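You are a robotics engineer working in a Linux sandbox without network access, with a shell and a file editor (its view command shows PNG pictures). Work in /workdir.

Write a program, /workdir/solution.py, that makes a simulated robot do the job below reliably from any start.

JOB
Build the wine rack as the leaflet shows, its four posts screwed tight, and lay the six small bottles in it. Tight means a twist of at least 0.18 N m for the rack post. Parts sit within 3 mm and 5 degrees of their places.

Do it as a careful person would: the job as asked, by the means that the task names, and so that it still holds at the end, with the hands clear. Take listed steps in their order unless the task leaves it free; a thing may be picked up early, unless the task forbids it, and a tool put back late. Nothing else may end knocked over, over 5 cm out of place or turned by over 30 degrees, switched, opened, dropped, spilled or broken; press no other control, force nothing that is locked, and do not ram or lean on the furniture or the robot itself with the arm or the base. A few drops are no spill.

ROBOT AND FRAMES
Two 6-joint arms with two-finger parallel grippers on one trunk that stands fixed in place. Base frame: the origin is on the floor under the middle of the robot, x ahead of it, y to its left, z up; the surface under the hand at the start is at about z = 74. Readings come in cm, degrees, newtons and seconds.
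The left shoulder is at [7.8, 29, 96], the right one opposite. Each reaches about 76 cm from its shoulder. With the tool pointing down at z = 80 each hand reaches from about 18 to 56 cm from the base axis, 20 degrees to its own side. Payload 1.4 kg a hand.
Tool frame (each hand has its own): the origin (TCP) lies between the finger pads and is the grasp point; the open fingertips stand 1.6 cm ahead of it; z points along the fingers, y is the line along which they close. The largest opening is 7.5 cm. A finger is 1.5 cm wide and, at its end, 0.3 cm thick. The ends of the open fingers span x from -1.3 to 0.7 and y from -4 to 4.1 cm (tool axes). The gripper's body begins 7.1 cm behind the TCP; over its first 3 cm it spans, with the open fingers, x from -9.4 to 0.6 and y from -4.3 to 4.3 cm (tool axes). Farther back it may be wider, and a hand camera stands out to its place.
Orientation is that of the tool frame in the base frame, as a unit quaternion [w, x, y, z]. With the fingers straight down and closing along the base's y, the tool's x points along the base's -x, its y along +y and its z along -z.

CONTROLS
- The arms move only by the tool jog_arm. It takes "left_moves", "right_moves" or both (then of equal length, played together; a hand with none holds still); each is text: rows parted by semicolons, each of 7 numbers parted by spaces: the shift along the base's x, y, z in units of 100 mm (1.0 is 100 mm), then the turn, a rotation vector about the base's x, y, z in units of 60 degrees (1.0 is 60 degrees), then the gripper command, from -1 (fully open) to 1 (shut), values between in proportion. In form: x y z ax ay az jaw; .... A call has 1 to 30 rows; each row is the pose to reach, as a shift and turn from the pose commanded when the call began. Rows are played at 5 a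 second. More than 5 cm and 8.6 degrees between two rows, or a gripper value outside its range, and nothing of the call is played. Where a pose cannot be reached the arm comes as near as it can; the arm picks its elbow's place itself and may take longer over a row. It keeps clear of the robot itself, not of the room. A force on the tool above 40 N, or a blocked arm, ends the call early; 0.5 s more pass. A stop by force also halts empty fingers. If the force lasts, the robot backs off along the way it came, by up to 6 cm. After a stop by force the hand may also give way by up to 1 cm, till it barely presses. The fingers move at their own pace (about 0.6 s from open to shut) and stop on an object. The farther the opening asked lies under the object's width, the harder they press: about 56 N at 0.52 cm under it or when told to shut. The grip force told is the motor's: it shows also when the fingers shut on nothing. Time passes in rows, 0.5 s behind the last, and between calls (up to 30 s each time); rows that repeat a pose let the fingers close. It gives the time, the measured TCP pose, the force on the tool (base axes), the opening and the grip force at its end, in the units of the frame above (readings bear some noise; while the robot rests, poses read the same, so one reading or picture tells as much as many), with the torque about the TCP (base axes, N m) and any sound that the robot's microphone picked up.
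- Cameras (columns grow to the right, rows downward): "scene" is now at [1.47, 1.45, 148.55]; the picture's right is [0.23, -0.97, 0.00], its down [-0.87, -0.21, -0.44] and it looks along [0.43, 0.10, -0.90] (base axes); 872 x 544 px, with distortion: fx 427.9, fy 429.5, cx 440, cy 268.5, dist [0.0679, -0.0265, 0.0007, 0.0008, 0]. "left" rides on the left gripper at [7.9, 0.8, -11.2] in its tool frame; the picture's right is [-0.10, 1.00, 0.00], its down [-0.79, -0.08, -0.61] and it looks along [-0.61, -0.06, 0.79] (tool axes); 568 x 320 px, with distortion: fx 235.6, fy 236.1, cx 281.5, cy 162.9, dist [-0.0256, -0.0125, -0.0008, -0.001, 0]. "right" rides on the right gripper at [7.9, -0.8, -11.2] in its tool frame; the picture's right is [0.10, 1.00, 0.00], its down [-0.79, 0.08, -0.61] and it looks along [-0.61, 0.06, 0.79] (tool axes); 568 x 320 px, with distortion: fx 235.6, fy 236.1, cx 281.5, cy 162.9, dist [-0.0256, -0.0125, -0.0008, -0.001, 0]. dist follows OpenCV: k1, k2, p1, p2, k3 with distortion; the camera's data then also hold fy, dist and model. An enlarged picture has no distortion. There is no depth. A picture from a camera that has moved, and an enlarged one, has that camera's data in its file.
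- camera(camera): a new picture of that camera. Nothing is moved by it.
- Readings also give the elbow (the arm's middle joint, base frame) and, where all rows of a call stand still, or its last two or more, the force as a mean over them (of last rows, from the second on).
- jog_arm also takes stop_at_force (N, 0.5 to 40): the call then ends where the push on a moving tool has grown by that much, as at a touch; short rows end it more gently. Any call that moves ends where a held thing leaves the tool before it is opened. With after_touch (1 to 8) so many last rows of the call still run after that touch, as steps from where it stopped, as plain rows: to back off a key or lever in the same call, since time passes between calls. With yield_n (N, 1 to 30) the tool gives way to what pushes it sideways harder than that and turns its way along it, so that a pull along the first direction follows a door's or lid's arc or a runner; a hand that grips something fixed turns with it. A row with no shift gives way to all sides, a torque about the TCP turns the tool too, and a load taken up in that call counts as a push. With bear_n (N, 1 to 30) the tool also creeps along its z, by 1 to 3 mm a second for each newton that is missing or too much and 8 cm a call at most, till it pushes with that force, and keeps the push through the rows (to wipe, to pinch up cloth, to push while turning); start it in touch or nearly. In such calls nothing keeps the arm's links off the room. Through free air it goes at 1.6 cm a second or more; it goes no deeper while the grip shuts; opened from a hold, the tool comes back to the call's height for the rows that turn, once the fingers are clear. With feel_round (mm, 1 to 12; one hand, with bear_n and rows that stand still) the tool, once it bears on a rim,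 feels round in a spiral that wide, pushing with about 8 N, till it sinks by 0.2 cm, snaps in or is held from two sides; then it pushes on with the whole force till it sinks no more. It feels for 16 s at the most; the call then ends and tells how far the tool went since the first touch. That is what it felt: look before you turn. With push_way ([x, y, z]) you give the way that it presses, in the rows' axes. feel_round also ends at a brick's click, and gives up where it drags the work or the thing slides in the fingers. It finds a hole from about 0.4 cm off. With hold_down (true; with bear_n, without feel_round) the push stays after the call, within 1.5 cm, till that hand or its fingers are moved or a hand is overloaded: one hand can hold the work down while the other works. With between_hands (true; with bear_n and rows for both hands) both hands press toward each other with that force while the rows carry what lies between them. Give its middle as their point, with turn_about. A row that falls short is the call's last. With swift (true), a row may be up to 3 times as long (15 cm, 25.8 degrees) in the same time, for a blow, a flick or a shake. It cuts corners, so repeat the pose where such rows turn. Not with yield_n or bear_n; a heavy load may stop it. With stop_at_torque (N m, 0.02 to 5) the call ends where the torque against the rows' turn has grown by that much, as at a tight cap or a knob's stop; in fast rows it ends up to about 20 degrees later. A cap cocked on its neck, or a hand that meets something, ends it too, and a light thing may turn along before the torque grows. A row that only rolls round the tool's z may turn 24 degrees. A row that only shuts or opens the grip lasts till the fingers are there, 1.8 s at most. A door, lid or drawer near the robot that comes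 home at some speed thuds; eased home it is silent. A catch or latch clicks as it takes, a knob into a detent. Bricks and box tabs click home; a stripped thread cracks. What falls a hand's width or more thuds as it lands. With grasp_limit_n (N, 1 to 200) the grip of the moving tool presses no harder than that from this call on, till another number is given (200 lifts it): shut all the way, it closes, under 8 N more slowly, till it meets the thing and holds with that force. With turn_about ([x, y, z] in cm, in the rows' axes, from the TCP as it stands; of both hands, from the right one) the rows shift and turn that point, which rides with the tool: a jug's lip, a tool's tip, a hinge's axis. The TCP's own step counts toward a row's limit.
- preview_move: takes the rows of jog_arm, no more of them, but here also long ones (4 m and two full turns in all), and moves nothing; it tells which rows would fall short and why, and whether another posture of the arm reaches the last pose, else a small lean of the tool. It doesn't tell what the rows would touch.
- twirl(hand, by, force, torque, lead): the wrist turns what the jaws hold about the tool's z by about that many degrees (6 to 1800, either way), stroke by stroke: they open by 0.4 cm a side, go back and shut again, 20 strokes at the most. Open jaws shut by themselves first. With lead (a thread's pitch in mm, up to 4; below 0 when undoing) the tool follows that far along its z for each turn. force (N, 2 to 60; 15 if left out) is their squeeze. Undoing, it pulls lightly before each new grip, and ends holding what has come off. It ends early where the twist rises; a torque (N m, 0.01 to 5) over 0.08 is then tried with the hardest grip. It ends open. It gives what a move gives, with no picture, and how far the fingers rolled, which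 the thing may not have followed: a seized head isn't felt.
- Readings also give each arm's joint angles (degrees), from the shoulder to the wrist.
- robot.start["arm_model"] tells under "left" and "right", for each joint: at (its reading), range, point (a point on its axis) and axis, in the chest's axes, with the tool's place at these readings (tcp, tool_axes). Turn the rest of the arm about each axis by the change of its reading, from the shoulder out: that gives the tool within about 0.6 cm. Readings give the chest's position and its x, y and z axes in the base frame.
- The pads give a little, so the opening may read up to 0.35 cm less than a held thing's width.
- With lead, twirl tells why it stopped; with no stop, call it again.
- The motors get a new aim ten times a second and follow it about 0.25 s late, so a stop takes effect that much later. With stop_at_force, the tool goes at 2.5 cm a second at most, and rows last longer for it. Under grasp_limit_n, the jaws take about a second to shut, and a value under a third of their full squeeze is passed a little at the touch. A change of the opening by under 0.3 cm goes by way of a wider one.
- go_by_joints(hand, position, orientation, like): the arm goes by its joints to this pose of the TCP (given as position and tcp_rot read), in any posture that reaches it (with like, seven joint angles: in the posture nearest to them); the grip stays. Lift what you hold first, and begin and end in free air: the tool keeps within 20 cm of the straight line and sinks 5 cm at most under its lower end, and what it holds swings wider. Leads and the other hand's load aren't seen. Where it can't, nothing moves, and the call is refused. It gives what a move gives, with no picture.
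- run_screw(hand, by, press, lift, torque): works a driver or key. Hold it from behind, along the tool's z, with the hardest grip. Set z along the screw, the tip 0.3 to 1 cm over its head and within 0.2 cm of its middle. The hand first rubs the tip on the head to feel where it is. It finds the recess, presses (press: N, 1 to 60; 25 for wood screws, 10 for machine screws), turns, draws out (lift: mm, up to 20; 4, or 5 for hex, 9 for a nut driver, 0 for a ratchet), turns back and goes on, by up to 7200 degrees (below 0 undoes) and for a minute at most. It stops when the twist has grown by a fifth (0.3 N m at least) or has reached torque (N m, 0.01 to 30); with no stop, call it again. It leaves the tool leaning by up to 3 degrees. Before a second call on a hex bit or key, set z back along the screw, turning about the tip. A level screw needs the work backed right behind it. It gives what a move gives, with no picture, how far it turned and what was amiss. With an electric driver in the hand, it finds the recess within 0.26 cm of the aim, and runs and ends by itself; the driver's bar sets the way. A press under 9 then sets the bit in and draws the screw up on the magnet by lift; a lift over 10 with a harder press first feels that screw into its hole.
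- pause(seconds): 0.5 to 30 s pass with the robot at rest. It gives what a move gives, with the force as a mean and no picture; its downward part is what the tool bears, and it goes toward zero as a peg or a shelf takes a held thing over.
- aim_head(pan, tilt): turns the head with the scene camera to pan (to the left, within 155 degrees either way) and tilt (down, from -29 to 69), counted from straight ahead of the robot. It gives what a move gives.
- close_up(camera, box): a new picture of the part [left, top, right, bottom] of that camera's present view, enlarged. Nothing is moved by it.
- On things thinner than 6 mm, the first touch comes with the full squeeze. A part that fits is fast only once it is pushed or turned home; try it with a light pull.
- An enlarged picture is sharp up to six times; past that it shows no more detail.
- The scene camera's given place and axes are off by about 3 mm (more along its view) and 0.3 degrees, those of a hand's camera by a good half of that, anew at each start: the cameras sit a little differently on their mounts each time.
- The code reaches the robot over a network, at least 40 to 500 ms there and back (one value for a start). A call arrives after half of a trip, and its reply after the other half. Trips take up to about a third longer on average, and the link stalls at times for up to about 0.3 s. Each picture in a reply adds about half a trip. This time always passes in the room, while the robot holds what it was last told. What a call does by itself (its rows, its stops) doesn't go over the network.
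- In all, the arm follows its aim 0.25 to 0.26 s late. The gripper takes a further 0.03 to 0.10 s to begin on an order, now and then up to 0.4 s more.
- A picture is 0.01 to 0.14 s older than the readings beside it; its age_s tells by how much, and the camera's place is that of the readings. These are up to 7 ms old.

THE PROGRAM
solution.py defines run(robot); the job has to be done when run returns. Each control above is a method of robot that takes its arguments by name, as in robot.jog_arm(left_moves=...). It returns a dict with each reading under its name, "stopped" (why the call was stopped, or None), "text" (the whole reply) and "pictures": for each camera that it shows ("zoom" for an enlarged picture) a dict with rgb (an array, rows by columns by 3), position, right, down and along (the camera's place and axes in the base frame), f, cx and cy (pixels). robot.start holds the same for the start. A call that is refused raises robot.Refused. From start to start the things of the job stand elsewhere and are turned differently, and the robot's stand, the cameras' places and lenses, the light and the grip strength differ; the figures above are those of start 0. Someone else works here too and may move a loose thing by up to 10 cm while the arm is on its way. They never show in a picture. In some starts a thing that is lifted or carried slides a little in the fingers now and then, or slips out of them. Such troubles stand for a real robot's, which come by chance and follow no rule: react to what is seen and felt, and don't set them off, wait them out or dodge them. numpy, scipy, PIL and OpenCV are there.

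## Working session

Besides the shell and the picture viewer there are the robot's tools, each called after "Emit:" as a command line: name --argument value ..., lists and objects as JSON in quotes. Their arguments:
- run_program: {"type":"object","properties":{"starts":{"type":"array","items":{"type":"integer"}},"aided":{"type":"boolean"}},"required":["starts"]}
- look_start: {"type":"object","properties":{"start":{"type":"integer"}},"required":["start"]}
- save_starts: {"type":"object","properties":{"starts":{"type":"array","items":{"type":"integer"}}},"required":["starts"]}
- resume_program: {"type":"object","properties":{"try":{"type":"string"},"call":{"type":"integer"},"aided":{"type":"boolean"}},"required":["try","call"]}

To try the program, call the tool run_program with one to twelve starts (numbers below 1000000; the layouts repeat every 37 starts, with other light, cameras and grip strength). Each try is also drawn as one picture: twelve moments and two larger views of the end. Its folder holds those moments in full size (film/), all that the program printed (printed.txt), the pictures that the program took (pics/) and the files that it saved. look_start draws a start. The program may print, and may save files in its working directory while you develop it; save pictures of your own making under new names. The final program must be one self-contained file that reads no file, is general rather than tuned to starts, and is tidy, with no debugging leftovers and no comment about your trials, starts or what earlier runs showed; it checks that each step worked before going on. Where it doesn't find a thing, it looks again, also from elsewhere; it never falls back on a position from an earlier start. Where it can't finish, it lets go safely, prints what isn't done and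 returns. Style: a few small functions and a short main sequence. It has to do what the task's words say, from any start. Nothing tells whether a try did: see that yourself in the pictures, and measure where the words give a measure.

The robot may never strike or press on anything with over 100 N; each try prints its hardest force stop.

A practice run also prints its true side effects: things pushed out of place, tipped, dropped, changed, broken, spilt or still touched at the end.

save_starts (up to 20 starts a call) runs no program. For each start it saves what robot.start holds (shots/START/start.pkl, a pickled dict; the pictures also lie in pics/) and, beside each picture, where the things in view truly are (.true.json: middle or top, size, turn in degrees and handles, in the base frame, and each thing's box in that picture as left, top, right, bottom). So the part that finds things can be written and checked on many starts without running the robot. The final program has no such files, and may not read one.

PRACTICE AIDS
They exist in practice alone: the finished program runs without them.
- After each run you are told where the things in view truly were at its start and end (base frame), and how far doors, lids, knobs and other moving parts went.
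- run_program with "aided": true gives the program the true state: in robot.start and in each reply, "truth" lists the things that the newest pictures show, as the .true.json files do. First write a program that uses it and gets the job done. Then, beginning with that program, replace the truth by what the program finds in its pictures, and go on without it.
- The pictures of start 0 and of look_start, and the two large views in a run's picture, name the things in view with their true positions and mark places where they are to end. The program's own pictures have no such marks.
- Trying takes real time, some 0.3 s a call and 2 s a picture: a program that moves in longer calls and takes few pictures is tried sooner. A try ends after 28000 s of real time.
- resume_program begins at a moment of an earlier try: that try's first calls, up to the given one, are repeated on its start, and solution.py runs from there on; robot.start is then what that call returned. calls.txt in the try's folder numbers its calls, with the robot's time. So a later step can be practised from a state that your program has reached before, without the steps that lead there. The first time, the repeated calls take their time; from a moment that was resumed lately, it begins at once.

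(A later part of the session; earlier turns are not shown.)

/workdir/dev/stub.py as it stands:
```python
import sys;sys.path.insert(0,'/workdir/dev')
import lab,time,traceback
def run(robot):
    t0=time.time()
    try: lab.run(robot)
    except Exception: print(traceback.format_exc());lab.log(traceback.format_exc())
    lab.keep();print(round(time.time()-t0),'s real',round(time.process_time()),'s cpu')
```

```bash
cd /workdir; ls; ls dev src; wc -l src/*; cat dev/build.sh; cat src/a_geometry.py src/b_shapes.py
```

```text
dev
pics
runs
shots
solution.py
src
start0
dev:
__pycache__
bot.sh
build.sh
d
ev.py
hooks.py
kin.py
kin0.py
lab.py
lay0.png
lay1.png
lay2.png
layouts.py
lg.sh
log.txt
looks.pkl
m0.png
m1.png
meas.py
o1.txt
o2.txt
show.py
stub.py
sum.sh
sv.py
t.png
t1.png
t1.py
t10.py
t11.py
t12.py
t13.py
t14.py
t15.py
t16.py
t17.py
t18.py
t19.py
t2.png
t2.py
t20.py
t21.py
t22.py
t23.py
t3.png
t3.py
t4.py
t5.py
t6.py
t7.py
t8.py
t9.py
vis.py
xl.py

src:
a_geometry.py
b_shapes.py
c_vision.py
d_find.py
e_arm.py
f_cell.py
g_plan.py
h_handle.py
i_base.py
j_job.py
  128 src/a_geometry.py
  198 src/b_shapes.py
  203 src/c_vision.py
  154 src/d_find.py
  251 src/e_arm.py
  244 src/f_cell.py
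  194 src/g_plan.py
  314 src/h_handle.py
   77 src/i_base.py
  103 src/j_job.py
 1866 total
#!/bin/bash
# build.sh final -> self-contained solution.py ; build.sh dev -> logging stub
cd /workdir
if [ "$1" = dev ]; then cp dev/stub.py solution.py; else cat src/[a-z]_*.py > solution.py; fi
wc -l solution.py
"""Builds the wine rack and lays the six bottles in it. Lengths are in cm, angles in degrees."""
import copy
import functools
import itertools
from typing import NamedTuple

import cv2
import numpy as np
from scipy import ndimage
from scipy.spatial.transform import Rotation

inv, norm = np.linalg.inv, np.linalg.norm
RNG = np.random.default_rng(0)
TABLE = 74.0
UP = np.array([0.0, 0.0, 1.0])
TWIST_UNITS = np.array([1, 1, 1, *np.radians([1, 1, 1])])


class Trouble(Exception):
    """A step did not work as planned."""


# ---------------------------------------------------------------- poses (4 x 4, or stacks of them)

def unit(v):
    return v / np.maximum(norm(v, axis=-1, keepdims=True), 1e-12)


def shift(x=0.0, y=0.0, z=0.0):
    p = np.stack(np.broadcast_arrays(x, y, z), -1)
    T = np.tile(np.eye(4), p.shape[:-1] + (1, 1))
    T[..., :3, 3] = p
    return T


def turn(axis, degrees):
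    a = np.radians(degrees)
    i, j = {'x': (1, 2), 'y': (2, 0), 'z': (0, 1)}[axis]
    T = np.tile(np.eye(4), np.shape(a) + (1, 1))
    T[..., i, i] = T[..., j, j] = np.cos(a)
    T[..., j, i], T[..., i, j] = np.sin(a), -np.sin(a)
    return T


def apply(T, P):
    """Any array of points under one pose, or a list of points under each of many poses."""
    if T.ndim == 2:
        return (P.reshape(-1, 3) @ T[:3, :3].T + T[:3, 3]).reshape(P.shape)
    return np.swapaxes((T[..., :3, :].reshape(-1, 4) @ np.c_[P, np.ones(len(P))].T).reshape(*T.shape[:-2], 3, len(P)), -1, -2)


def twist(x, centre):
    """The motion that shifts centre by x[:3] and turns about it by the rotation vector x[3:] (radians)."""
    T = shift(*(centre + x[..., :3]).T)
    T[..., :3, :3] = Rotation.from_rotvec(x[..., 3:]).as_matrix()
    return T @ shift(*-centre)


def between(A, B):
    """The twist about A's origin that takes pose A to pose B."""
    R = B[..., :3, :3] @ np.swapaxes(A[..., :3, :3], -1, -2)
    return np.concatenate([B[..., :3, 3] - A[..., :3, 3], Rotation.from_matrix(R).as_rotvec()], -1)


def apart(A, B):
    d = between(A, B)
    return norm(d[..., :3], axis=-1), np.degrees(norm(d[..., 3:], axis=-1))


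def straight(A, B, step=1.0, angle=3.0):
    """Poses from A (left out) to B."""
    cm, deg = apart(A, B)
    n = int(max(cm / step, deg / angle)) + 1
    return twist(np.outer(np.arange(1, n + 1) / n, between(A, B)), A[:3, 3]) @ A


def heading(v):
    return np.degrees(np.arctan2(v[..., 1], v[..., 0]))


def spread(cm, deg):
    """Covariance of a twist from its standard deviations."""
    return np.diag((np.r_[np.broadcast_to(cm, 3), np.broadcast_to(deg, 3)] * TWIST_UNITS) ** 2)


# ---------------------------------------------------------------- the arms' kinematics

SIDE = {'left': 1, 'right': -1}
LOWEST = np.array([-148, -88, 2, -88, 2, -118.0])
HIGHEST = np.array([173, 118, 175, 88, 178, 118.0])
UPPER_ARM, FOREARM, WRIST, TOOL = 26.4, (24.5, 0, 6), 7.4, np.array([4.4, 0, 16.63])


def links(side, q):
    """Frames of shoulder, elbow, forearm's end, wrist and tool."""
    q = np.moveaxis(q, -1, 0)
    shoulder = shift(6, 30 * side, 96) @ turn('z', -side * q[0]) @ shift(2) @ turn('y', q[1])
    elbow = shoulder @ shift(z=UPPER_ARM) @ turn('y', q[2] - 90)
    knuckle = elbow @ shift(*FOREARM) @ turn('y', q[3])
    wrist = knuckle @ shift(WRIST)
    tool = wrist @ turn('z', side * (q[4] - 90)) @ turn('x', -side * q[5]) @ turn('y', 90) @ shift(*TOOL)
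    return shoulder, elbow, knuckle, wrist, tool


def forward(side, q):
    return links(side, q)[-1]


def inverse(side, T):
    """Joint angles for tool poses, and how many cm farther the arm could stretch (below 0: out of reach)."""
    w = T[..., :3, 3] - T[..., :3, :3] @ TOOL - [6, 30 * side, 96]
    M = turn('z', -heading(w)) @ T @ turn('y', -90)
    pitch = np.arctan2(-M[..., 2, 0], M[..., 0, 0])
    r = np.hypot(w[..., 0], w[..., 1]) - WRIST * np.cos(pitch) - 2
    z = w[..., 2] + WRIST * np.sin(pitch)
    d, fore = np.hypot(r, z), norm(FOREARM)
    bend = np.arccos(np.clip((d * d - UPPER_ARM ** 2 - fore ** 2) / (2 * UPPER_ARM * fore), -1, 1))
    q2 = np.arctan2(r, z) - np.arctan2(fore * np.sin(bend), UPPER_ARM + fore * np.cos(bend))
    q3 = bend + np.arctan2(FOREARM[2], FOREARM[0])
    q = np.degrees(np.stack([-side * np.radians(heading(w)), q2, q3, pitch - q2 - q3 + np.pi / 2,
                             side * np.arcsin(np.clip(M[..., 1, 0], -1, 1)) + np.pi / 2,
                             side * np.arctan2(M[..., 1, 2], M[..., 1, 1])], -1))
    return q, UPPER_ARM + fore - d


def jacobian(side, q):
    """Twist of the tool for one degree of each joint."""
    return between(forward(side, q), forward(side, q + 0.01 * np.eye(6))).T * 100


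# ---------------------------------------------------------------- shapes: distance, edges and balls that fill them

def along(corners, step):
    """Points and their directions along a polyline."""
    points, ways = [], []
    corners = np.array(corners, float)
    for a, b in zip(corners[:-1], corners[1:]):
        n = max(1, round(norm(b - a) / step))
        points += [a + (b - a) * (k + 0.5) / n for k in range(n)]
        ways += [unit(b - a)] * n
    return np.array(points), np.array(ways)


def ring(centre, radius, n):
    a = (np.arange(n) + 0.5) * 2 * np.pi / n
    return np.c_[np.cos(a), np.sin(a), 0 * a] * radius + centre, np.c_[-np.sin(a), np.cos(a), 0 * a]


def joined(lines):
    return tuple(map(np.vstack, zip(*lines)))


class Section:
    """Signed distance from a plane outline."""
    CELL, PAD = 0.04, 9

    def __init__(self, outline):
        outline = np.array(outline, float)
        self.low = outline.min(0) - self.PAD
        inside = np.zeros(((outline.max(0) + self.PAD - self.low) / self.CELL).astype(int)[::-1], np.uint8)
        cv2.fillPoly(inside, [np.round((outline - self.low) / self.CELL).astype(np.int32)], 1)
        self.table = (ndimage.distance_transform_edt(1 - inside) - ndimage.distance_transform_edt(inside) + 0.5).astype(np.float32) * self.CELL

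    def __call__(self, a, b):
        i = np.clip(((b - self.low[1]) / self.CELL + 0.5).astype(int), 0, self.table.shape[0] - 1)
        j = np.clip(((a - self.low[0]) / self.CELL + 0.5).astype(int), 0, self.table.shape[1] - 1)
        return self.table[i, j]


class Bar:
    """A bar along x with a hole at each end; top is the outline of its upper side for x >= 0."""

    def __init__(self, top, width, hole):
        top = [(-x, z) for x, z in top[::-1] if x > 0] + list(top)
        outline = np.array([(top[0][0], 0)] + top + [(top[-1][0], 0)], float)
        self.half, self.section = width / 2, Section(outline)
        lines = [along([(x, y, z) for x, z in [*outline, outline[0]]], 0.5) for y in (-self.half, self.half)]
        for a, b, c in zip(np.roll(outline, 1, 0), outline, np.roll(outline, -1, 0)):
            if unit(b - a) @ unit(c - b) < 0.8:
                lines.append(along([(b[0], -self.half, b[1]), (b[0], self.half, b[1])], 0.35))
        self.lines = joined(lines + [ring((x, 0, z), 0.465, 16) for x in (-hole, hole) for z in (top[0][1], 0)])

    def dist(self, P):
        a, b = self.section(P[..., 0], P[..., 2]), np.abs(P[..., 1]) - self.half
        return np.where((a > 0) & (b > 0), np.hypot(a, b), np.maximum(a, b))

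    def edges(self, eye):
        return self.lines


class Lathe:
    """A turned shape about z; side and rims are (radius, height)."""

    def __init__(self, side, rims, step, at=(0, 0, 0)):
        self.at, self.section = np.array(at, float), Section([(-r, z) for r, z in side[::-1]] + side)
        points, ways = along(side, step)
        self.side = np.c_[points, ways][ways[:, 1] > 0.3]
        self.rims = joined([ring((0, 0, z), r, max(10, int(6.3 * r / step))) for r, z in rims])

    def dist(self, P):
        P = P - self.at
        return self.section(np.hypot(P[..., 0], P[..., 1]), P[..., 2])

    def edges(self, eye):
        eye = eye - self.at
        r, z, dr, dz = self.side.T
        c = (r + dr / dz * (eye[2] - z)) / (np.hypot(*eye[:2]) + 1e-9)
        seen = np.abs(c) < 0.97
        r, z, dr, dz = np.tile(self.side[seen].T, 2)
        a = np.arctan2(eye[1], eye[0]) + np.r_[np.arccos(c[seen]), -np.arccos(c[seen])]
        outline = np.c_[r * np.cos(a), r * np.sin(a), z], np.c_[dr * np.cos(a), dr * np.sin(a), dz]
        P, D = joined([outline, self.rims])
        return P + self.at, D


class Slab:
    """A box with rounded edges that stands on z = 0."""

    def __init__(self, size, radius):
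        self.half, self.radius, self.mid = np.array(size) / 2 - radius, radius, UP * size[2] / 2
        x, y, z = self.half
        self.lines = joined([along([(x, y, h), (-x, y, h), (-x, -y, h), (x, -y, h), (x, y, h)], 0.7) for h in (-z, z)])
        self.out = np.sign(self.lines[0]) * np.isclose(np.abs(self.lines[0]), self.half)

    def dist(self, P):
        d = np.abs(P - self.mid) - self.half
        return norm(np.maximum(d, 0), axis=-1) + np.minimum(d.max(-1), 0) - self.radius

    def edges(self, eye):
        P, D = self.lines[0] + self.mid, self.lines[1]
        n = unit(np.cross(D, eye - P))
        n *= np.sign((n * self.out).sum(1))[:, None]
        seen = (n * self.out >= 0).all(1)
        return (P + self.radius * n)[seen], D[seen]


class Kind:
    """What all things of one sort share.

    balls: rows of x, y, z and radius that fill it. paint: for each colour, points that show it.
    rests: the poses in which it may be found on a level surface. count: how many there are."""

    def __init__(self, name, size, shapes, balls=(), paint=None, rests=(np.eye(4),), count=1):
        self.name, self.size, self.shapes, self.balls = name, np.array(size, float), shapes, np.array(balls, float)
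        self.paint, self.rests, self.count = paint, rests, count
        self.round = isinstance(shapes[0], Lathe)
        self.middle = UP * size[2] / 2
        self.ends = grid(0, 0, (0, 0.8 * size[2])) if self.round else grid((1.5 - size[0] / 2, size[0] / 2 - 1.5), 0, 0)
        self.symmetries = turn('z', np.arange(0, 360, 15 if self.round else 180))


def grid(*axes):
    return np.array(list(itertools.product(*map(np.atleast_1d, axes))), float)


def toppled(axis, width, height):
    return shift(z=width / 2) @ turn(axis, -90) @ shift(z=-height / 2)


def rail_kind(name, colour, height, notch):
    radius = np.hypot(notch, 4 - height)
    a = np.linspace(-1, 1, 9) * np.arcsin(notch / radius)
    arc = np.c_[radius * np.sin(a), 4 - radius * np.cos(a)]
    top = [*arc[4:], *(arc + [7.5, 0]), (11.5, height), (11.5, TAB), (15, TAB)]
    balls = np.r_[grid(np.linspace(-14.2, 14.2, 21), 0, 0.9, 1.1), grid(np.linspace(-10.6, 10.6, 15), 0, height - 1, 1.2)]
    return Kind(name, (30, 2, height), [Bar(top, 2, 13.5)], balls, {colour: grid(np.linspace(-12, 12, 9), 0, 1)},
                (np.eye(4), toppled('x', 2, height)), 2)


SLAB, TAB, POST_BODY, STUD_TOP, BOTTLE_AXIS, BOTTLE_SHIFT = 1.5, 1.6, 7.0, 4.2, 3.9, 9.62
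STUDS = grid((-13.5, 13.5), (-5.5, 5.5), 0)
STUD_SHAPE = [(0.38, SLAB), (0.38, 2.7), (0.4, 2.7), (0.4, 3.9), (0.28, STUD_TOP)], [(0.28, STUD_TOP)], 0.3
STUD = Kind('stud', (0.8, 0.8, STUD_TOP), [Lathe(*STUD_SHAPE)])
BASE = Kind('base', (31, 15.6, STUD_TOP), [Slab((31, 15.6, SLAB), 0.2), *(Lathe(*STUD_SHAPE, at) for at in STUDS)],
            grid(np.linspace(-14.5, 14.5, 17), np.linspace(-6.8, 6.8, 9), 0.75, 1), {'slate': grid((-12, -4, 4, 12), (-5, 0, 5), SLAB)})
BOTTLE_RAIL, NECK_RAIL = rail_kind('bottle rail', 'oak', 2.8, 2.31), rail_kind('neck rail', 'walnut', 3.7, 1.32)
TIE = Kind('cross tie', (14, 2.4, 1.2), [Bar([(7, 1.2)], 2.4, 5.5)], grid(np.linspace(-6.4, 6.4, 11), (-0.6, 0.6), 0.6, 0.7),
           {'walnut': grid((-4, -2, 0, 2, 4), 0, 0.7), 'wood': grid((-6, 0, 6), (-2.3, 2.3), 0.6)}, (np.eye(4), toppled('x', 2.4, 1.2)), 2)
POST = Kind('post', (2.6, 2.6, 10.1), [Lathe([(1.285, 0), (1.285, POST_BODY), (0.39, POST_BODY), (0.39, 9.6), (0.2, 10.1)],
                                             [(1.285, 0), (1.285, POST_BODY), (0.2, 10.1)], 0.4)],
            np.r_[grid(0, 0, np.linspace(1.1, 6, 5), 1.35), grid(0, 0, (7.8, 8.7, 9.6), 0.5)],
            {'steel': grid(0, 0, (9, 9.3, 9.6)), 'oak': grid(0, 0, (1, 2.5, 4, 5.5))}, (np.eye(4), toppled('y', 2.6, 10.1)), 4)
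BOTTLE = Kind('bottle', (5, 5, 18.5), [Lathe([(2.5, 0), (2.5, 10.6), (2.3, 11.5), (1.7, 12.3), (1.22, 13), (1.22, 18.5)],
                                             [(2.5, 0.15), (1.22, 13), (1.22, 18.5)], 0.6)],
              [*grid(0, 0, np.linspace(2.4, 10, 6), 2.55), *grid(0, 0, np.linspace(13, 17.5, 4), 1.3),
               *np.c_[ring(UP * 0.9, 1.6, 8)[0], np.full(8, 0.9)]],
              {'glass': grid(0, 0, (1, 3, 5, 7, 9, 10.5)), 'red': grid(0, 0, (15, 16, 17, 18))}, (np.eye(4), toppled('y', 5, 18.5)), 6)
BOARD = Kind('board', (34, 26, 0.8), [Slab((34, 26, 0.8), 0.15)], paint={'birch': grid((-12, -4, 4, 12), (-10, -3, 3, 10), 0.8)}, count=2)
LEAFLET = Kind('leaflet', (29.7, 42, 0.4), [Slab((29.7, 42, 0.4), 0.05)], grid(np.linspace(-12.5, 12.5, 8), np.linspace(-18, 18, 11), 0, 2.8),
               {'paper': grid((-13.4, -9.4, -4.4), (-19, -12, 0, 19), 0.4), 'oak': grid(-16.1, (-19, -8, 8, 19), 0.4)},
               [turn('y', -a) @ shift(14.85) for a in (62, 69)])
LOOSE = (BOTTLE, NECK_RAIL, BOTTLE_RAIL, TIE, POST)


class Thing:
    def __init__(self, kind, T):
        self.kind, self.T = kind, T

    @property
    def middle(self):
        return apply(self.T, self.kind.middle)

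    @property
    def balls(self):
        return apply(self.T, self.kind.balls[:, :3]), self.kind.balls[:, 3]

    def dist(self, P, horizon=8.0):
        """Signed distance of points from the thing, at most horizon."""
        P = apply(inv(self.T), P)
        box = np.abs(P - self.kind.middle) - self.kind.size / 2
        near = np.maximum(np.maximum(box[..., 0], box[..., 1]), box[..., 2]) < horizon
        d = np.full(near.shape, horizon)
        if near.any():
            d[near] = np.minimum(np.min([shape.dist(P[near]) for shape in self.kind.shapes], 0), horizon)
        return d

    def edges(self, eye, others=()):
        """Points and directions of the edges that show from eye, in the thing's own frame."""
        P, D = joined([shape.edges(apply(inv(self.T), eye)) for shape in self.kind.shapes])
        W = apply(self.T, P)
        rays = W[:, None] + unit(eye - W)[:, None] * np.geomspace(0.25, 22, 26)[:, None]
        seen = self.dist(rays, 0.1).min(1) > -0.045
        for other in others:
            if other is not self and norm(other.middle - self.middle) < 14 + (norm(other.kind.size) + norm(self.kind.size)) / 2:
                seen[seen] = other.dist(rays[seen], 0.1).min(1) > -0.02
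        return P[seen], D[seen]
```

```bash
cd /workdir; cat src/c_vision.py src/d_find.py
```

```text
# ---------------------------------------------------------------- pictures, and fitting the things' edges to them

DIRECTIONS = 12
# Bounds of brightness, redness and yellowness (logarithms), counted from the table's wood.
COLOURS = {'slate': [((-0.8, -0.2, -0.6), (0.35, 0.0, -0.22))],
           'walnut': [((-1.5, 0.02, -0.4), (0.25, 0.26, 0.12))],
           'oak': [((-1.1, -0.08, -0.07), (0.7, 0.07, 0.45))],
           'birch': [((0.05, -0.12, -0.25), (0.9, 0.0, 0.12))],
           'wood': [((-1.1, -0.12, -0.25), (0.9, 0.07, 0.45))],
           'red': [((-1.8, 0.22, -0.8), (0.4, 1.5, 0.1))],
           'steel': [((-1.2, -0.2, -0.6), (1.0, 0.0, -0.05))],
           'paper': [((0.0, -0.2, -0.5), (1.2, 0.0, -0.14))],
           'glass': [((-4, -1, -1), (-0.45, 0.02, 0.5)), ((-4, -1, -1), (1.2, 0.04, -0.12))]}


class Picture:
    """An undistorted picture. T is its camera's pose; hidden marks the pixels that show the robot."""

    def __init__(self, rgb, T, f, centre):
        self.rgb, self.T, self.f, self.centre = rgb, T, f, np.array(centre, float)
        self.size = np.array(rgb.shape[1::-1])
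        self.lab = cv2.GaussianBlur(cv2.cvtColor(rgb.astype(np.float32) / 255, cv2.COLOR_RGB2Lab), (0, 0), 0.8)
        self.hidden = np.pad(np.zeros(self.size[::-1] - 8, np.uint8), 4, constant_values=1)
        self.masks = {}

    @property
    def eye(self):
        return self.T[:3, 3]

    def pixels(self, P, T=np.eye(4)):
        C = apply(inv(self.T) @ T, P)
        return C[..., :2] / np.maximum(C[..., 2:], 0.05) * self.f + self.centre

    def places(self, u, z):
        """Where the rays of these pixels reach the height z."""
        rays = np.c_[(u - self.centre) / self.f, np.ones(len(u))] @ self.T[:3, :3].T
        return self.eye + rays * (z - self.eye[2]) / np.minimum(rays[:, 2:], -0.01)

    def cells(self, u):
        column, row = (np.clip(u[..., k] + 0.5, 0, self.size[k] - 1).astype(int) for k in (0, 1))
        return row * self.size[0] + column

    def shows(self, u):
        return self.hidden.take(self.cells(u)) == 0

    def hide_balls(self, centres, radii):
        depth = apply(inv(self.T), centres)[:, 2]
        ahead = depth > radii + 1
        for u, r in zip(self.pixels(centres[ahead]), self.f * radii[ahead] / depth[ahead]):
            cv2.circle(self.hidden, tuple(u.astype(int)), int(r) + 1, 1, -1)

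    def hide(self, P):
        hull = cv2.convexHull(np.clip(self.pixels(P), -9999, 9999).astype(np.int32))
        cv2.fillConvexPoly(self.hidden, hull, 1)
        cv2.polylines(self.hidden, [hull], True, 1, 6)

    def project(self, T, P, D):
        """Those edge points of a thing at T that show: places, pixels and the edges' normals in the picture."""
        P, D = apply(T, P), D @ T[:3, :3].T
        u = self.pixels(P)
        ok = self.shows(u)
        way = unit(self.pixels(P[ok] + 0.01 * D[ok]) - u[ok])
        return P[ok], u[ok], way[:, ::-1] * [-1, 1]

    def pull(self, P, n):
        """How many pixels each point moves along its normal for a cm in x, y and z."""
        C = apply(inv(self.T), P)
        return np.c_[n, -(n * C[:, :2]).sum(1) / C[:, 2]] * self.f / C[:, 2:] @ self.T[:3, :3].T

    def sample(self, u):
        u = u.astype(np.float32)
        return cv2.remap(self.lab, u[..., 0], u[..., 1], cv2.INTER_LINEAR, borderMode=cv2.BORDER_REPLICATE)

    def nearest_edge(self, u, n, reach):
        """Offset of the likeliest edge along each normal, and its weight (0: none)."""
        k = np.arange(-2 * int(2.5 * reach + 3), 2 * int(2.5 * reach + 3) + 1) / 2
        a, b, c = (self.sample(u[:, None] + n[:, None] * k[:, None] + aside * n[:, None, ::-1] * [1, -1]) for aside in (-1.2, 0, 1.2))
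        mean = (a + b + c) / 3
        slope = norm(mean[:, 4:] - mean[:, :-4], axis=2) / 2 - 0.2 * norm(c - a, axis=2)[:, 2:-2]
        k, before, peak, after = k[3:-3], slope[:, :-2], slope[:, 1:-1], slope[:, 2:]
        merit = np.where((peak > before) & (peak >= after) & (peak > 0.8), np.minimum(peak, 5) * np.exp(-0.5 * (k / reach) ** 2), 0)
        best = np.arange(len(u)), merit.argmax(1)
        found = merit[best] > 0
        bend = np.minimum(before[best] - 2 * peak[best] + after[best], -1e-6)
        return (k[best[1]] + 0.25 * (before[best] - after[best]) / bend) * found, np.minimum(peak[best] / 3, 1) * found

    def edge_map(self):
        """Which pixels lie on edges, and the angle of each pixel's gradient."""
        gx, gy = (cv2.Sobel(self.lab, cv2.CV_32F, *k, scale=1 / 8) for k in ((1, 0), (0, 1)))
        a, b = (gx * gx - gy * gy).sum(2), 2 * (gx * gy).sum(2)
        angle, strength = np.arctan2(b, a) / 2, 100 * np.hypot(a, b) ** 0.5
        edge = cv2.Canny((strength * np.cos(angle)).astype(np.int16), (strength * np.sin(angle)).astype(np.int16), 120, 220, L2gradient=True)
        return edge > 0, np.arctan2(cv2.blur(b, (3, 3)), cv2.blur(a, (3, 3))) / 2

    def distances(self):
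        """For each direction, every pixel's distance (in quarters) from the nearest edge whose normal points that way."""
        edge, way = self.edge_map[0], self.edge_map[1] * (DIRECTIONS / np.pi)
        maps = np.empty((DIRECTIONS, *edge.shape), np.uint8)
        for k in range(DIRECTIONS):
            blank = np.ones(edge.shape, np.uint8)
            blank[edge] = np.abs((way[edge] - k + DIRECTIONS / 2) % DIRECTIONS - DIRECTIONS / 2) > 1.1
            maps[k] = 4 * np.minimum(cv2.distanceTransform(blank, cv2.DIST_L2, 3), 63)
        return maps

    def tones(self):
        tones = np.log(cv2.blur(self.rgb, (3, 3)) + np.float32(6)) @ np.float32([[1 / 3, 1, 0], [1 / 3, -1.42, 1], [1 / 3, 0.42, -1]])
        some = tones[::5, ::5]
        return tones - np.median(some[(some[..., 2] > 0.2) & (np.abs(some[..., 1] - 0.07) < 0.1) & (some[..., 0] > 3.7)], 0)

    def match(self, u, n, width):
        """How well each row of pixels with normals n lies on the picture's edges, from 0 to 1."""
        cells, way = self.cells(u), np.round(heading(n) * (DIRECTIONS / 180)).astype(int) % DIRECTIONS
        worth = 1 / (1 + (np.arange(256) / (4 * width)) ** 2)
        return np.where(self.hidden.take(cells), 0.3, worth.take(self.distances.take(cells + way * self.hidden.size))).mean(-1)

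    def painted(self, colour, u):
        """For each row of pixels, the share that has this colour; a hidden pixel counts half."""
        if colour not in self.masks:
            self.masks[colour] = np.any([cv2.inRange(self.tones, *bounds) for bounds in COLOURS[colour]], 0)
        cells = self.cells(u)
        return np.where(self.hidden.take(cells), 0.5, self.masks[colour].take(cells)).mean(-1)


def mosaic(tiles, low=(15, -88), high=(92, 88), scale=10):
    """Pictures from one place, joined into one that looks straight down and covers this part of the table."""
    def lens(p):
        return np.array([[p.f, 0, p.centre[0]], [0, p.f, p.centre[1]], [0, 0, 1]]) @ p.T[:3, :3].T

    eye, size = tiles[0].eye, (np.subtract(high, low) * scale)[::-1].tolist()
    view = Picture(np.zeros((9, 9, 3), np.uint8), shift(*eye) @ turn('z', -90) @ turn('x', 180), scale * (eye[2] - TABLE), (high - eye[:2])[::-1] * scale)
    total, weights = np.zeros((*size[::-1], 3), np.float32), np.zeros(size[::-1], np.float32)
    for tile in tiles:
        H = lens(view) @ inv(lens(tile))
        weight = cv2.warpPerspective(cv2.distanceTransform(np.pad(np.ones(tile.size[::-1] - 4, np.uint8), 2), cv2.DIST_L2, 3), H, size)
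        total += cv2.warpPerspective(tile.rgb, H, size, flags=cv2.INTER_CUBIC) * weight[..., None]
        weights += weight
    view = Picture(np.uint8(total / np.maximum(weights, 1e-3)[..., None]), view.T, view.f, view.centre)
    view.hidden[weights < 3] = 1
    return view


def search(picture, things, others, centre, cov, tries=2400):
    """The motion of the things, within cov, that best lays their edges on the picture's."""
    P, _, n = joined([picture.project(t.T, *t.edges(picture.eye, others)) for t in things])
    if len(P) < 10:
        return np.eye(4)
    some = RNG.permutation(len(P))[:180]
    P, n, scale = P[some], n[some], np.linalg.cholesky(cov).T
    X = np.vstack([np.zeros(6), RNG.normal(size=(tries, 6))])
    for keep, width in ((40, 10), (40, 7), (20, 5), (20, 3.5), (10, 2.5), (10, 2)):
        match = picture.match(picture.pixels(P, twist(X @ scale, centre)), n, width)
        best = X[np.argsort(0.002 * (X ** 2).sum(1) - match)[:keep]]
        more = tries // 3
        X = np.vstack([best, best[RNG.integers(keep, size=more)] + RNG.normal(size=(more, 6)) * RNG.uniform(0.2, 1, (more, 1)) * width / 35])
    return twist(best[0] @ scale, centre)


def adjust(pictures, things, others, groups, reaches=(4, 3, 2, 1.5, 1.2, 1.2)):
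    """Moves groups (members, centre, cov) of cameras or things so that the things' edges meet the pictures'.

    Gives the groups' twists and their covariance."""
    prior = np.zeros((6 * len(groups),) * 2)
    for k, (_, _, cov) in enumerate(groups):
        prior[6 * k:6 * k + 6, 6 * k:6 * k + 6] = inv(cov)
    total, firmness = np.zeros(len(prior)), prior
    for count, reach in enumerate(reaches):
        if count % 3 == 0:
            edges = [(p, t, t.edges(p.eye, others)) for p in pictures for t in things]
        rows = []
        for p, t, lines in edges:
            P, u, n = p.project(t.T, *lines)
            if len(P):
                g = p.pull(P, n)
                rows.append(np.column_stack([*p.nearest_edge(u, n, reach)] + [
                    ((t in members) - (p in members)) * np.c_[g, np.cross(P - centre, g)] for members, centre, _ in groups]))
        if not rows:
            break
        rows = np.vstack(rows)
        offset, weight, J, x = rows[:, 0], rows[:, 1], rows[:, 2:], np.zeros(len(prior))
        for width in (0.8, 0.8, 0.4, 0.4, 0.4, 0.4):
            w = weight / (1 + ((offset - J @ x) / (reach * width)) ** 2) ** 2
            firmness = J.T @ (J * w[:, None]) + prior
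            x = np.linalg.solve(firmness, J.T @ (w * offset) - prior @ total)
        total += x
        for k, (members, centre, _) in enumerate(groups):
            for member in members:
                member.T = twist(x[6 * k:6 * k + 6], centre) @ member.T
    return total, inv(firmness)


def support(picture, thing, others):
    """The share of a thing's edge points that lie on edges of the picture, and how many of them show."""
    P, u, n = picture.project(thing.T, *thing.edges(picture.eye, others))
    if not len(P):
        return 0.0, 0
    offset, weight = picture.nearest_edge(u, n, 1.5)
    slack = np.maximum(1.2, 0.05 * norm(picture.pull(P, n), axis=1))
    return np.mean((weight > 0) & (np.abs(offset) < slack)), len(P)


# ---------------------------------------------------------------- finding things

def level(P, flats):
    """Height of the surface under each point: the table, a board or the base."""
    z = np.full(P.shape[:-1], TABLE)
    for flat in flats:
        over = (np.abs(apply(inv(flat.T), P)[..., :2]) < flat.kind.size[:2] / 2).all(-1)
        z[over] = TABLE + (SLAB if flat.kind is BASE else flat.kind.size[2])
    return z


def facing(kind, T, eye):
    """Round things are turned about their axis so that their x points toward the eye."""
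    return T @ turn('z', heading(((eye - T[..., :3, 3])[..., None, :] @ T[..., :3, :3])[..., 0, :])) if kind.round else T


def put_down(kind, rest, x, y, yaw, flats):
    """The pose that a thing takes there; one that lies across a board's edge is tilted."""
    T = shift(x, y, TABLE) @ turn('z', yaw)
    if kind not in LOOSE or kind.round and rest[2, 2] > 0.9:
        return shift(z=level(T[:3, 3], flats) - TABLE if kind in LOOSE else 0) @ T @ rest
    centres, radii = apply(rest, kind.balls[:, :3]), kind.balls[:, 3]
    lowest, weight = centres[:, 2] - radii, np.average(centres[:, 0], weights=radii ** 3)
    slopes = np.linspace(-0.15, 0.15, 31)
    lifts = (level(apply(T, centres), flats) - TABLE - lowest + lowest.min() - slopes[:, None] * centres[:, 0]).max(1)
    best = np.argmin(lifts + slopes * weight + 0.3 * np.abs(slopes))
    return T @ shift(z=lifts[best]) @ turn('y', -np.degrees(slopes[best])) @ rest


def paint_share(picture, kind, T):
    return np.prod([0.15 + 0.85 * picture.painted(colour, picture.pixels(P, T)) for colour, P in kind.paint.items()], 0)


def seeds(picture, P, D, n):
    """Rows of x, y and yaw that lay some level edge point (P, D) of a thing on some edge of the picture."""
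    edge, angle = picture.edge_map
    v, u = RNG.choice(np.argwhere(edge & (picture.hidden == 0)), n).T
    k = RNG.choice(np.flatnonzero(np.abs(D[:, 2]) < 0.2), n)
    here, there = (picture.places(np.c_[u - d * np.sin(angle[v, u]), v + d * np.cos(angle[v, u])], TABLE + 0.4 + P[k, 2:]) for d in (0, 1))
    yaw = heading(there - here) - heading(D[k]) + RNG.choice((0, 180), n)
    return np.c_[here[:, :2] - (turn('z', yaw)[:, :2, :3] @ P[k, :, None])[..., 0], yaw]


def guesses(picture, kind, rest, keep):
    """The likeliest x, y and yaw for a thing that rests in this way."""
    standing = kind.round and rest[2, 2] > 0.9
    P, D = Thing(kind, rest).edges(np.array([50.0, 0, 70]) if standing else np.array([-30.0 * (kind is LEAFLET), 0, 150]))
    scale, turning = picture.f / (picture.eye[2] - TABLE), 0 if standing else 115 / kind.size.max()

    def rate(X, count, width):
        T = facing(kind, shift(X[:, 0], X[:, 1], TABLE + 0.4) @ turn('z', X[:, 2]) @ rest, picture.eye)
        paint, some = paint_share(picture, kind, T), RNG.permutation(len(P))[:count]
        ok = paint > 0.35
        u = picture.pixels(P[some], T[ok])
        way = picture.pixels(P[some] + 0.1 * D[some], T[ok]) - u
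        paint[ok] = picture.match(u, way[..., ::-1] * [-1, 1], width * scale) * paint[ok] ** 0.5
        return paint * ok

    if standing:
        X = picture.places(RNG.uniform(0, picture.size, (40000, 2)), TABLE)
    else:
        X = seeds(picture, apply(rest, P), D @ rest[:3, :3].T, 50000)
    X = X[(X[:, 0] > 12) & (X[:, 0] < 82) & (np.abs(X[:, 1]) < 76)]
    for cells, count, width in ((200, 24, 0.6), (60, 50, 0.4), (30, 80, 0.25), (20, 110, 0.2), (keep, 150, 0.15)):
        scores = np.concatenate([rate(part, count, width) for part in np.array_split(X, 1 + len(X) // 3000)])
        X = X[np.argsort(-scores)[:20 * cells]]
        best = X[np.sort(np.unique(np.floor(X[:, :2] / 3) @ [1, 100], return_index=True)[1])[:cells]]
        X = np.repeat(best, 30, 0)
        X += RNG.normal(size=X.shape) * [width, width, width * turning] * (np.arange(len(X))[:, None] % 30) / 18
    return best


def sliding(cm, deg):
    """Covariance for a thing that may have slid on its surface."""
    return spread([cm, cm, 0.02], [0.15, 0.15, deg])


def leeway(thing, cm):
    """Covariance for a resting thing whose place is known to about so many cm."""
    if thing.kind.round and thing.T[2, 2] > 0.9:
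        return spread([cm, cm, 0.1], [0.1, 0.1, 0.01])
    return spread([cm, cm, 0.1], [0.7, 0.7, 80 * cm / thing.kind.size.max()])


def refine(picture, thing, others, cov, reaches=(4, 3, 2, 1.5, 1.2)):
    """Fits one thing to a picture. Gives the share of its edges that are found, and the share that show."""
    adjust([picture], [thing], others, [([thing], thing.middle, cov)], reaches)
    found, count = support(picture, thing, others)
    return found, count / max(1, len(thing.edges(picture.eye)[0]))


def overlaps(thing, others):
    if thing.kind is BOARD:
        return any(t.kind is BOARD and norm(t.middle - thing.middle) < 25 for t in others)
    centres, radii = thing.balls
    return any((t.dist(centres, 3) < 0.5 * radii - 0.3).mean() > 0.08 for t in others if t.kind is not BOARD)


def gone(picture, thing, others):
    """Whether the picture shows the thing's place well, and the thing is not there."""
    if picture.f < 5 * norm(thing.middle - picture.eye):
        return False
    trial = Thing(thing.kind, thing.T)
    found, shown = refine(picture, trial, [t for t in others if t is not thing], spread(0.3, [0.5, 0.5, 2]))
    return shown > 0.6 and found < 0.42


def find(picture, known, kinds, strict=0.84):
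    """Adds to known the things of these kinds that it lacks and that show in the picture.

    The wood's grain can look like a small thing that lies on it, so such a thing has to show the share strict of its edges."""
    def lower(thing):
        level_pose = thing.T @ inv(rests[thing])
        (x, y), yaw, u = level_pose[:2, 3], heading(level_pose[:3, 0]), picture.pixels(thing.middle[None])
        for _ in range(3 * (thing.kind is not LEAFLET)):
            thing.T = put_down(thing.kind, rests[thing], x, y, yaw, [t for t in known if t.kind in (BOARD, BASE) and t is not thing])
            x, y = picture.places(u, thing.middle[2])[0, :2] - thing.middle[:2] + [x, y]

    def merit(thing):
        if overlaps(thing, known):
            return 0
        found, shown = refine(picture, thing, known, spread(0.4, 2 if thing.kind is LEAFLET else [0.3, 0.3, 2]))
        if found < strict and thing.kind in (TIE, POST) and thing.middle[2] < TABLE + 4:
            return 0
        return (0.3 + (found - 0.3) * min(1, 1.3 * shown)) * paint_share(picture, thing.kind, thing.T) ** 0.5

    def cover(thing):
        if thing.kind is LEAFLET:
            picture.hide(apply(thing.T, grid((-15, 15), (-21, 21), 0)))
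        elif thing.kind in LOOSE:
            picture.hide_balls(*thing.balls)

    hidden = picture.hidden.copy()
    for thing in known:
        cover(thing)
    for kind in [kind for kind in kinds for _ in range(2)]:
        lacking = kind.count - sum(t.kind is kind for t in known)
        rests = {Thing(kind, shift(x, y, TABLE + 0.4) @ turn('z', yaw) @ rest): rest
                 for rest in kind.rests * bool(lacking) for x, y, yaw in guesses(picture, kind, rest, 2 * lacking + 2)}
        for thing in rests:
            lower(thing)
        merits = {thing: merit(thing) for thing in rests}
        while lacking and merits and max(merits.values()) > (0.5 if kind in LOOSE else 0.4):
            best = max(merits, key=merits.get)
            before, merits[best] = merits[best], merit(best)
            if merits[best] >= before - 0.03:
                del merits[best]
                lower(best)
                known.append(best)
                cover(best)
                lacking -= 1
    picture.hidden = hidden
```

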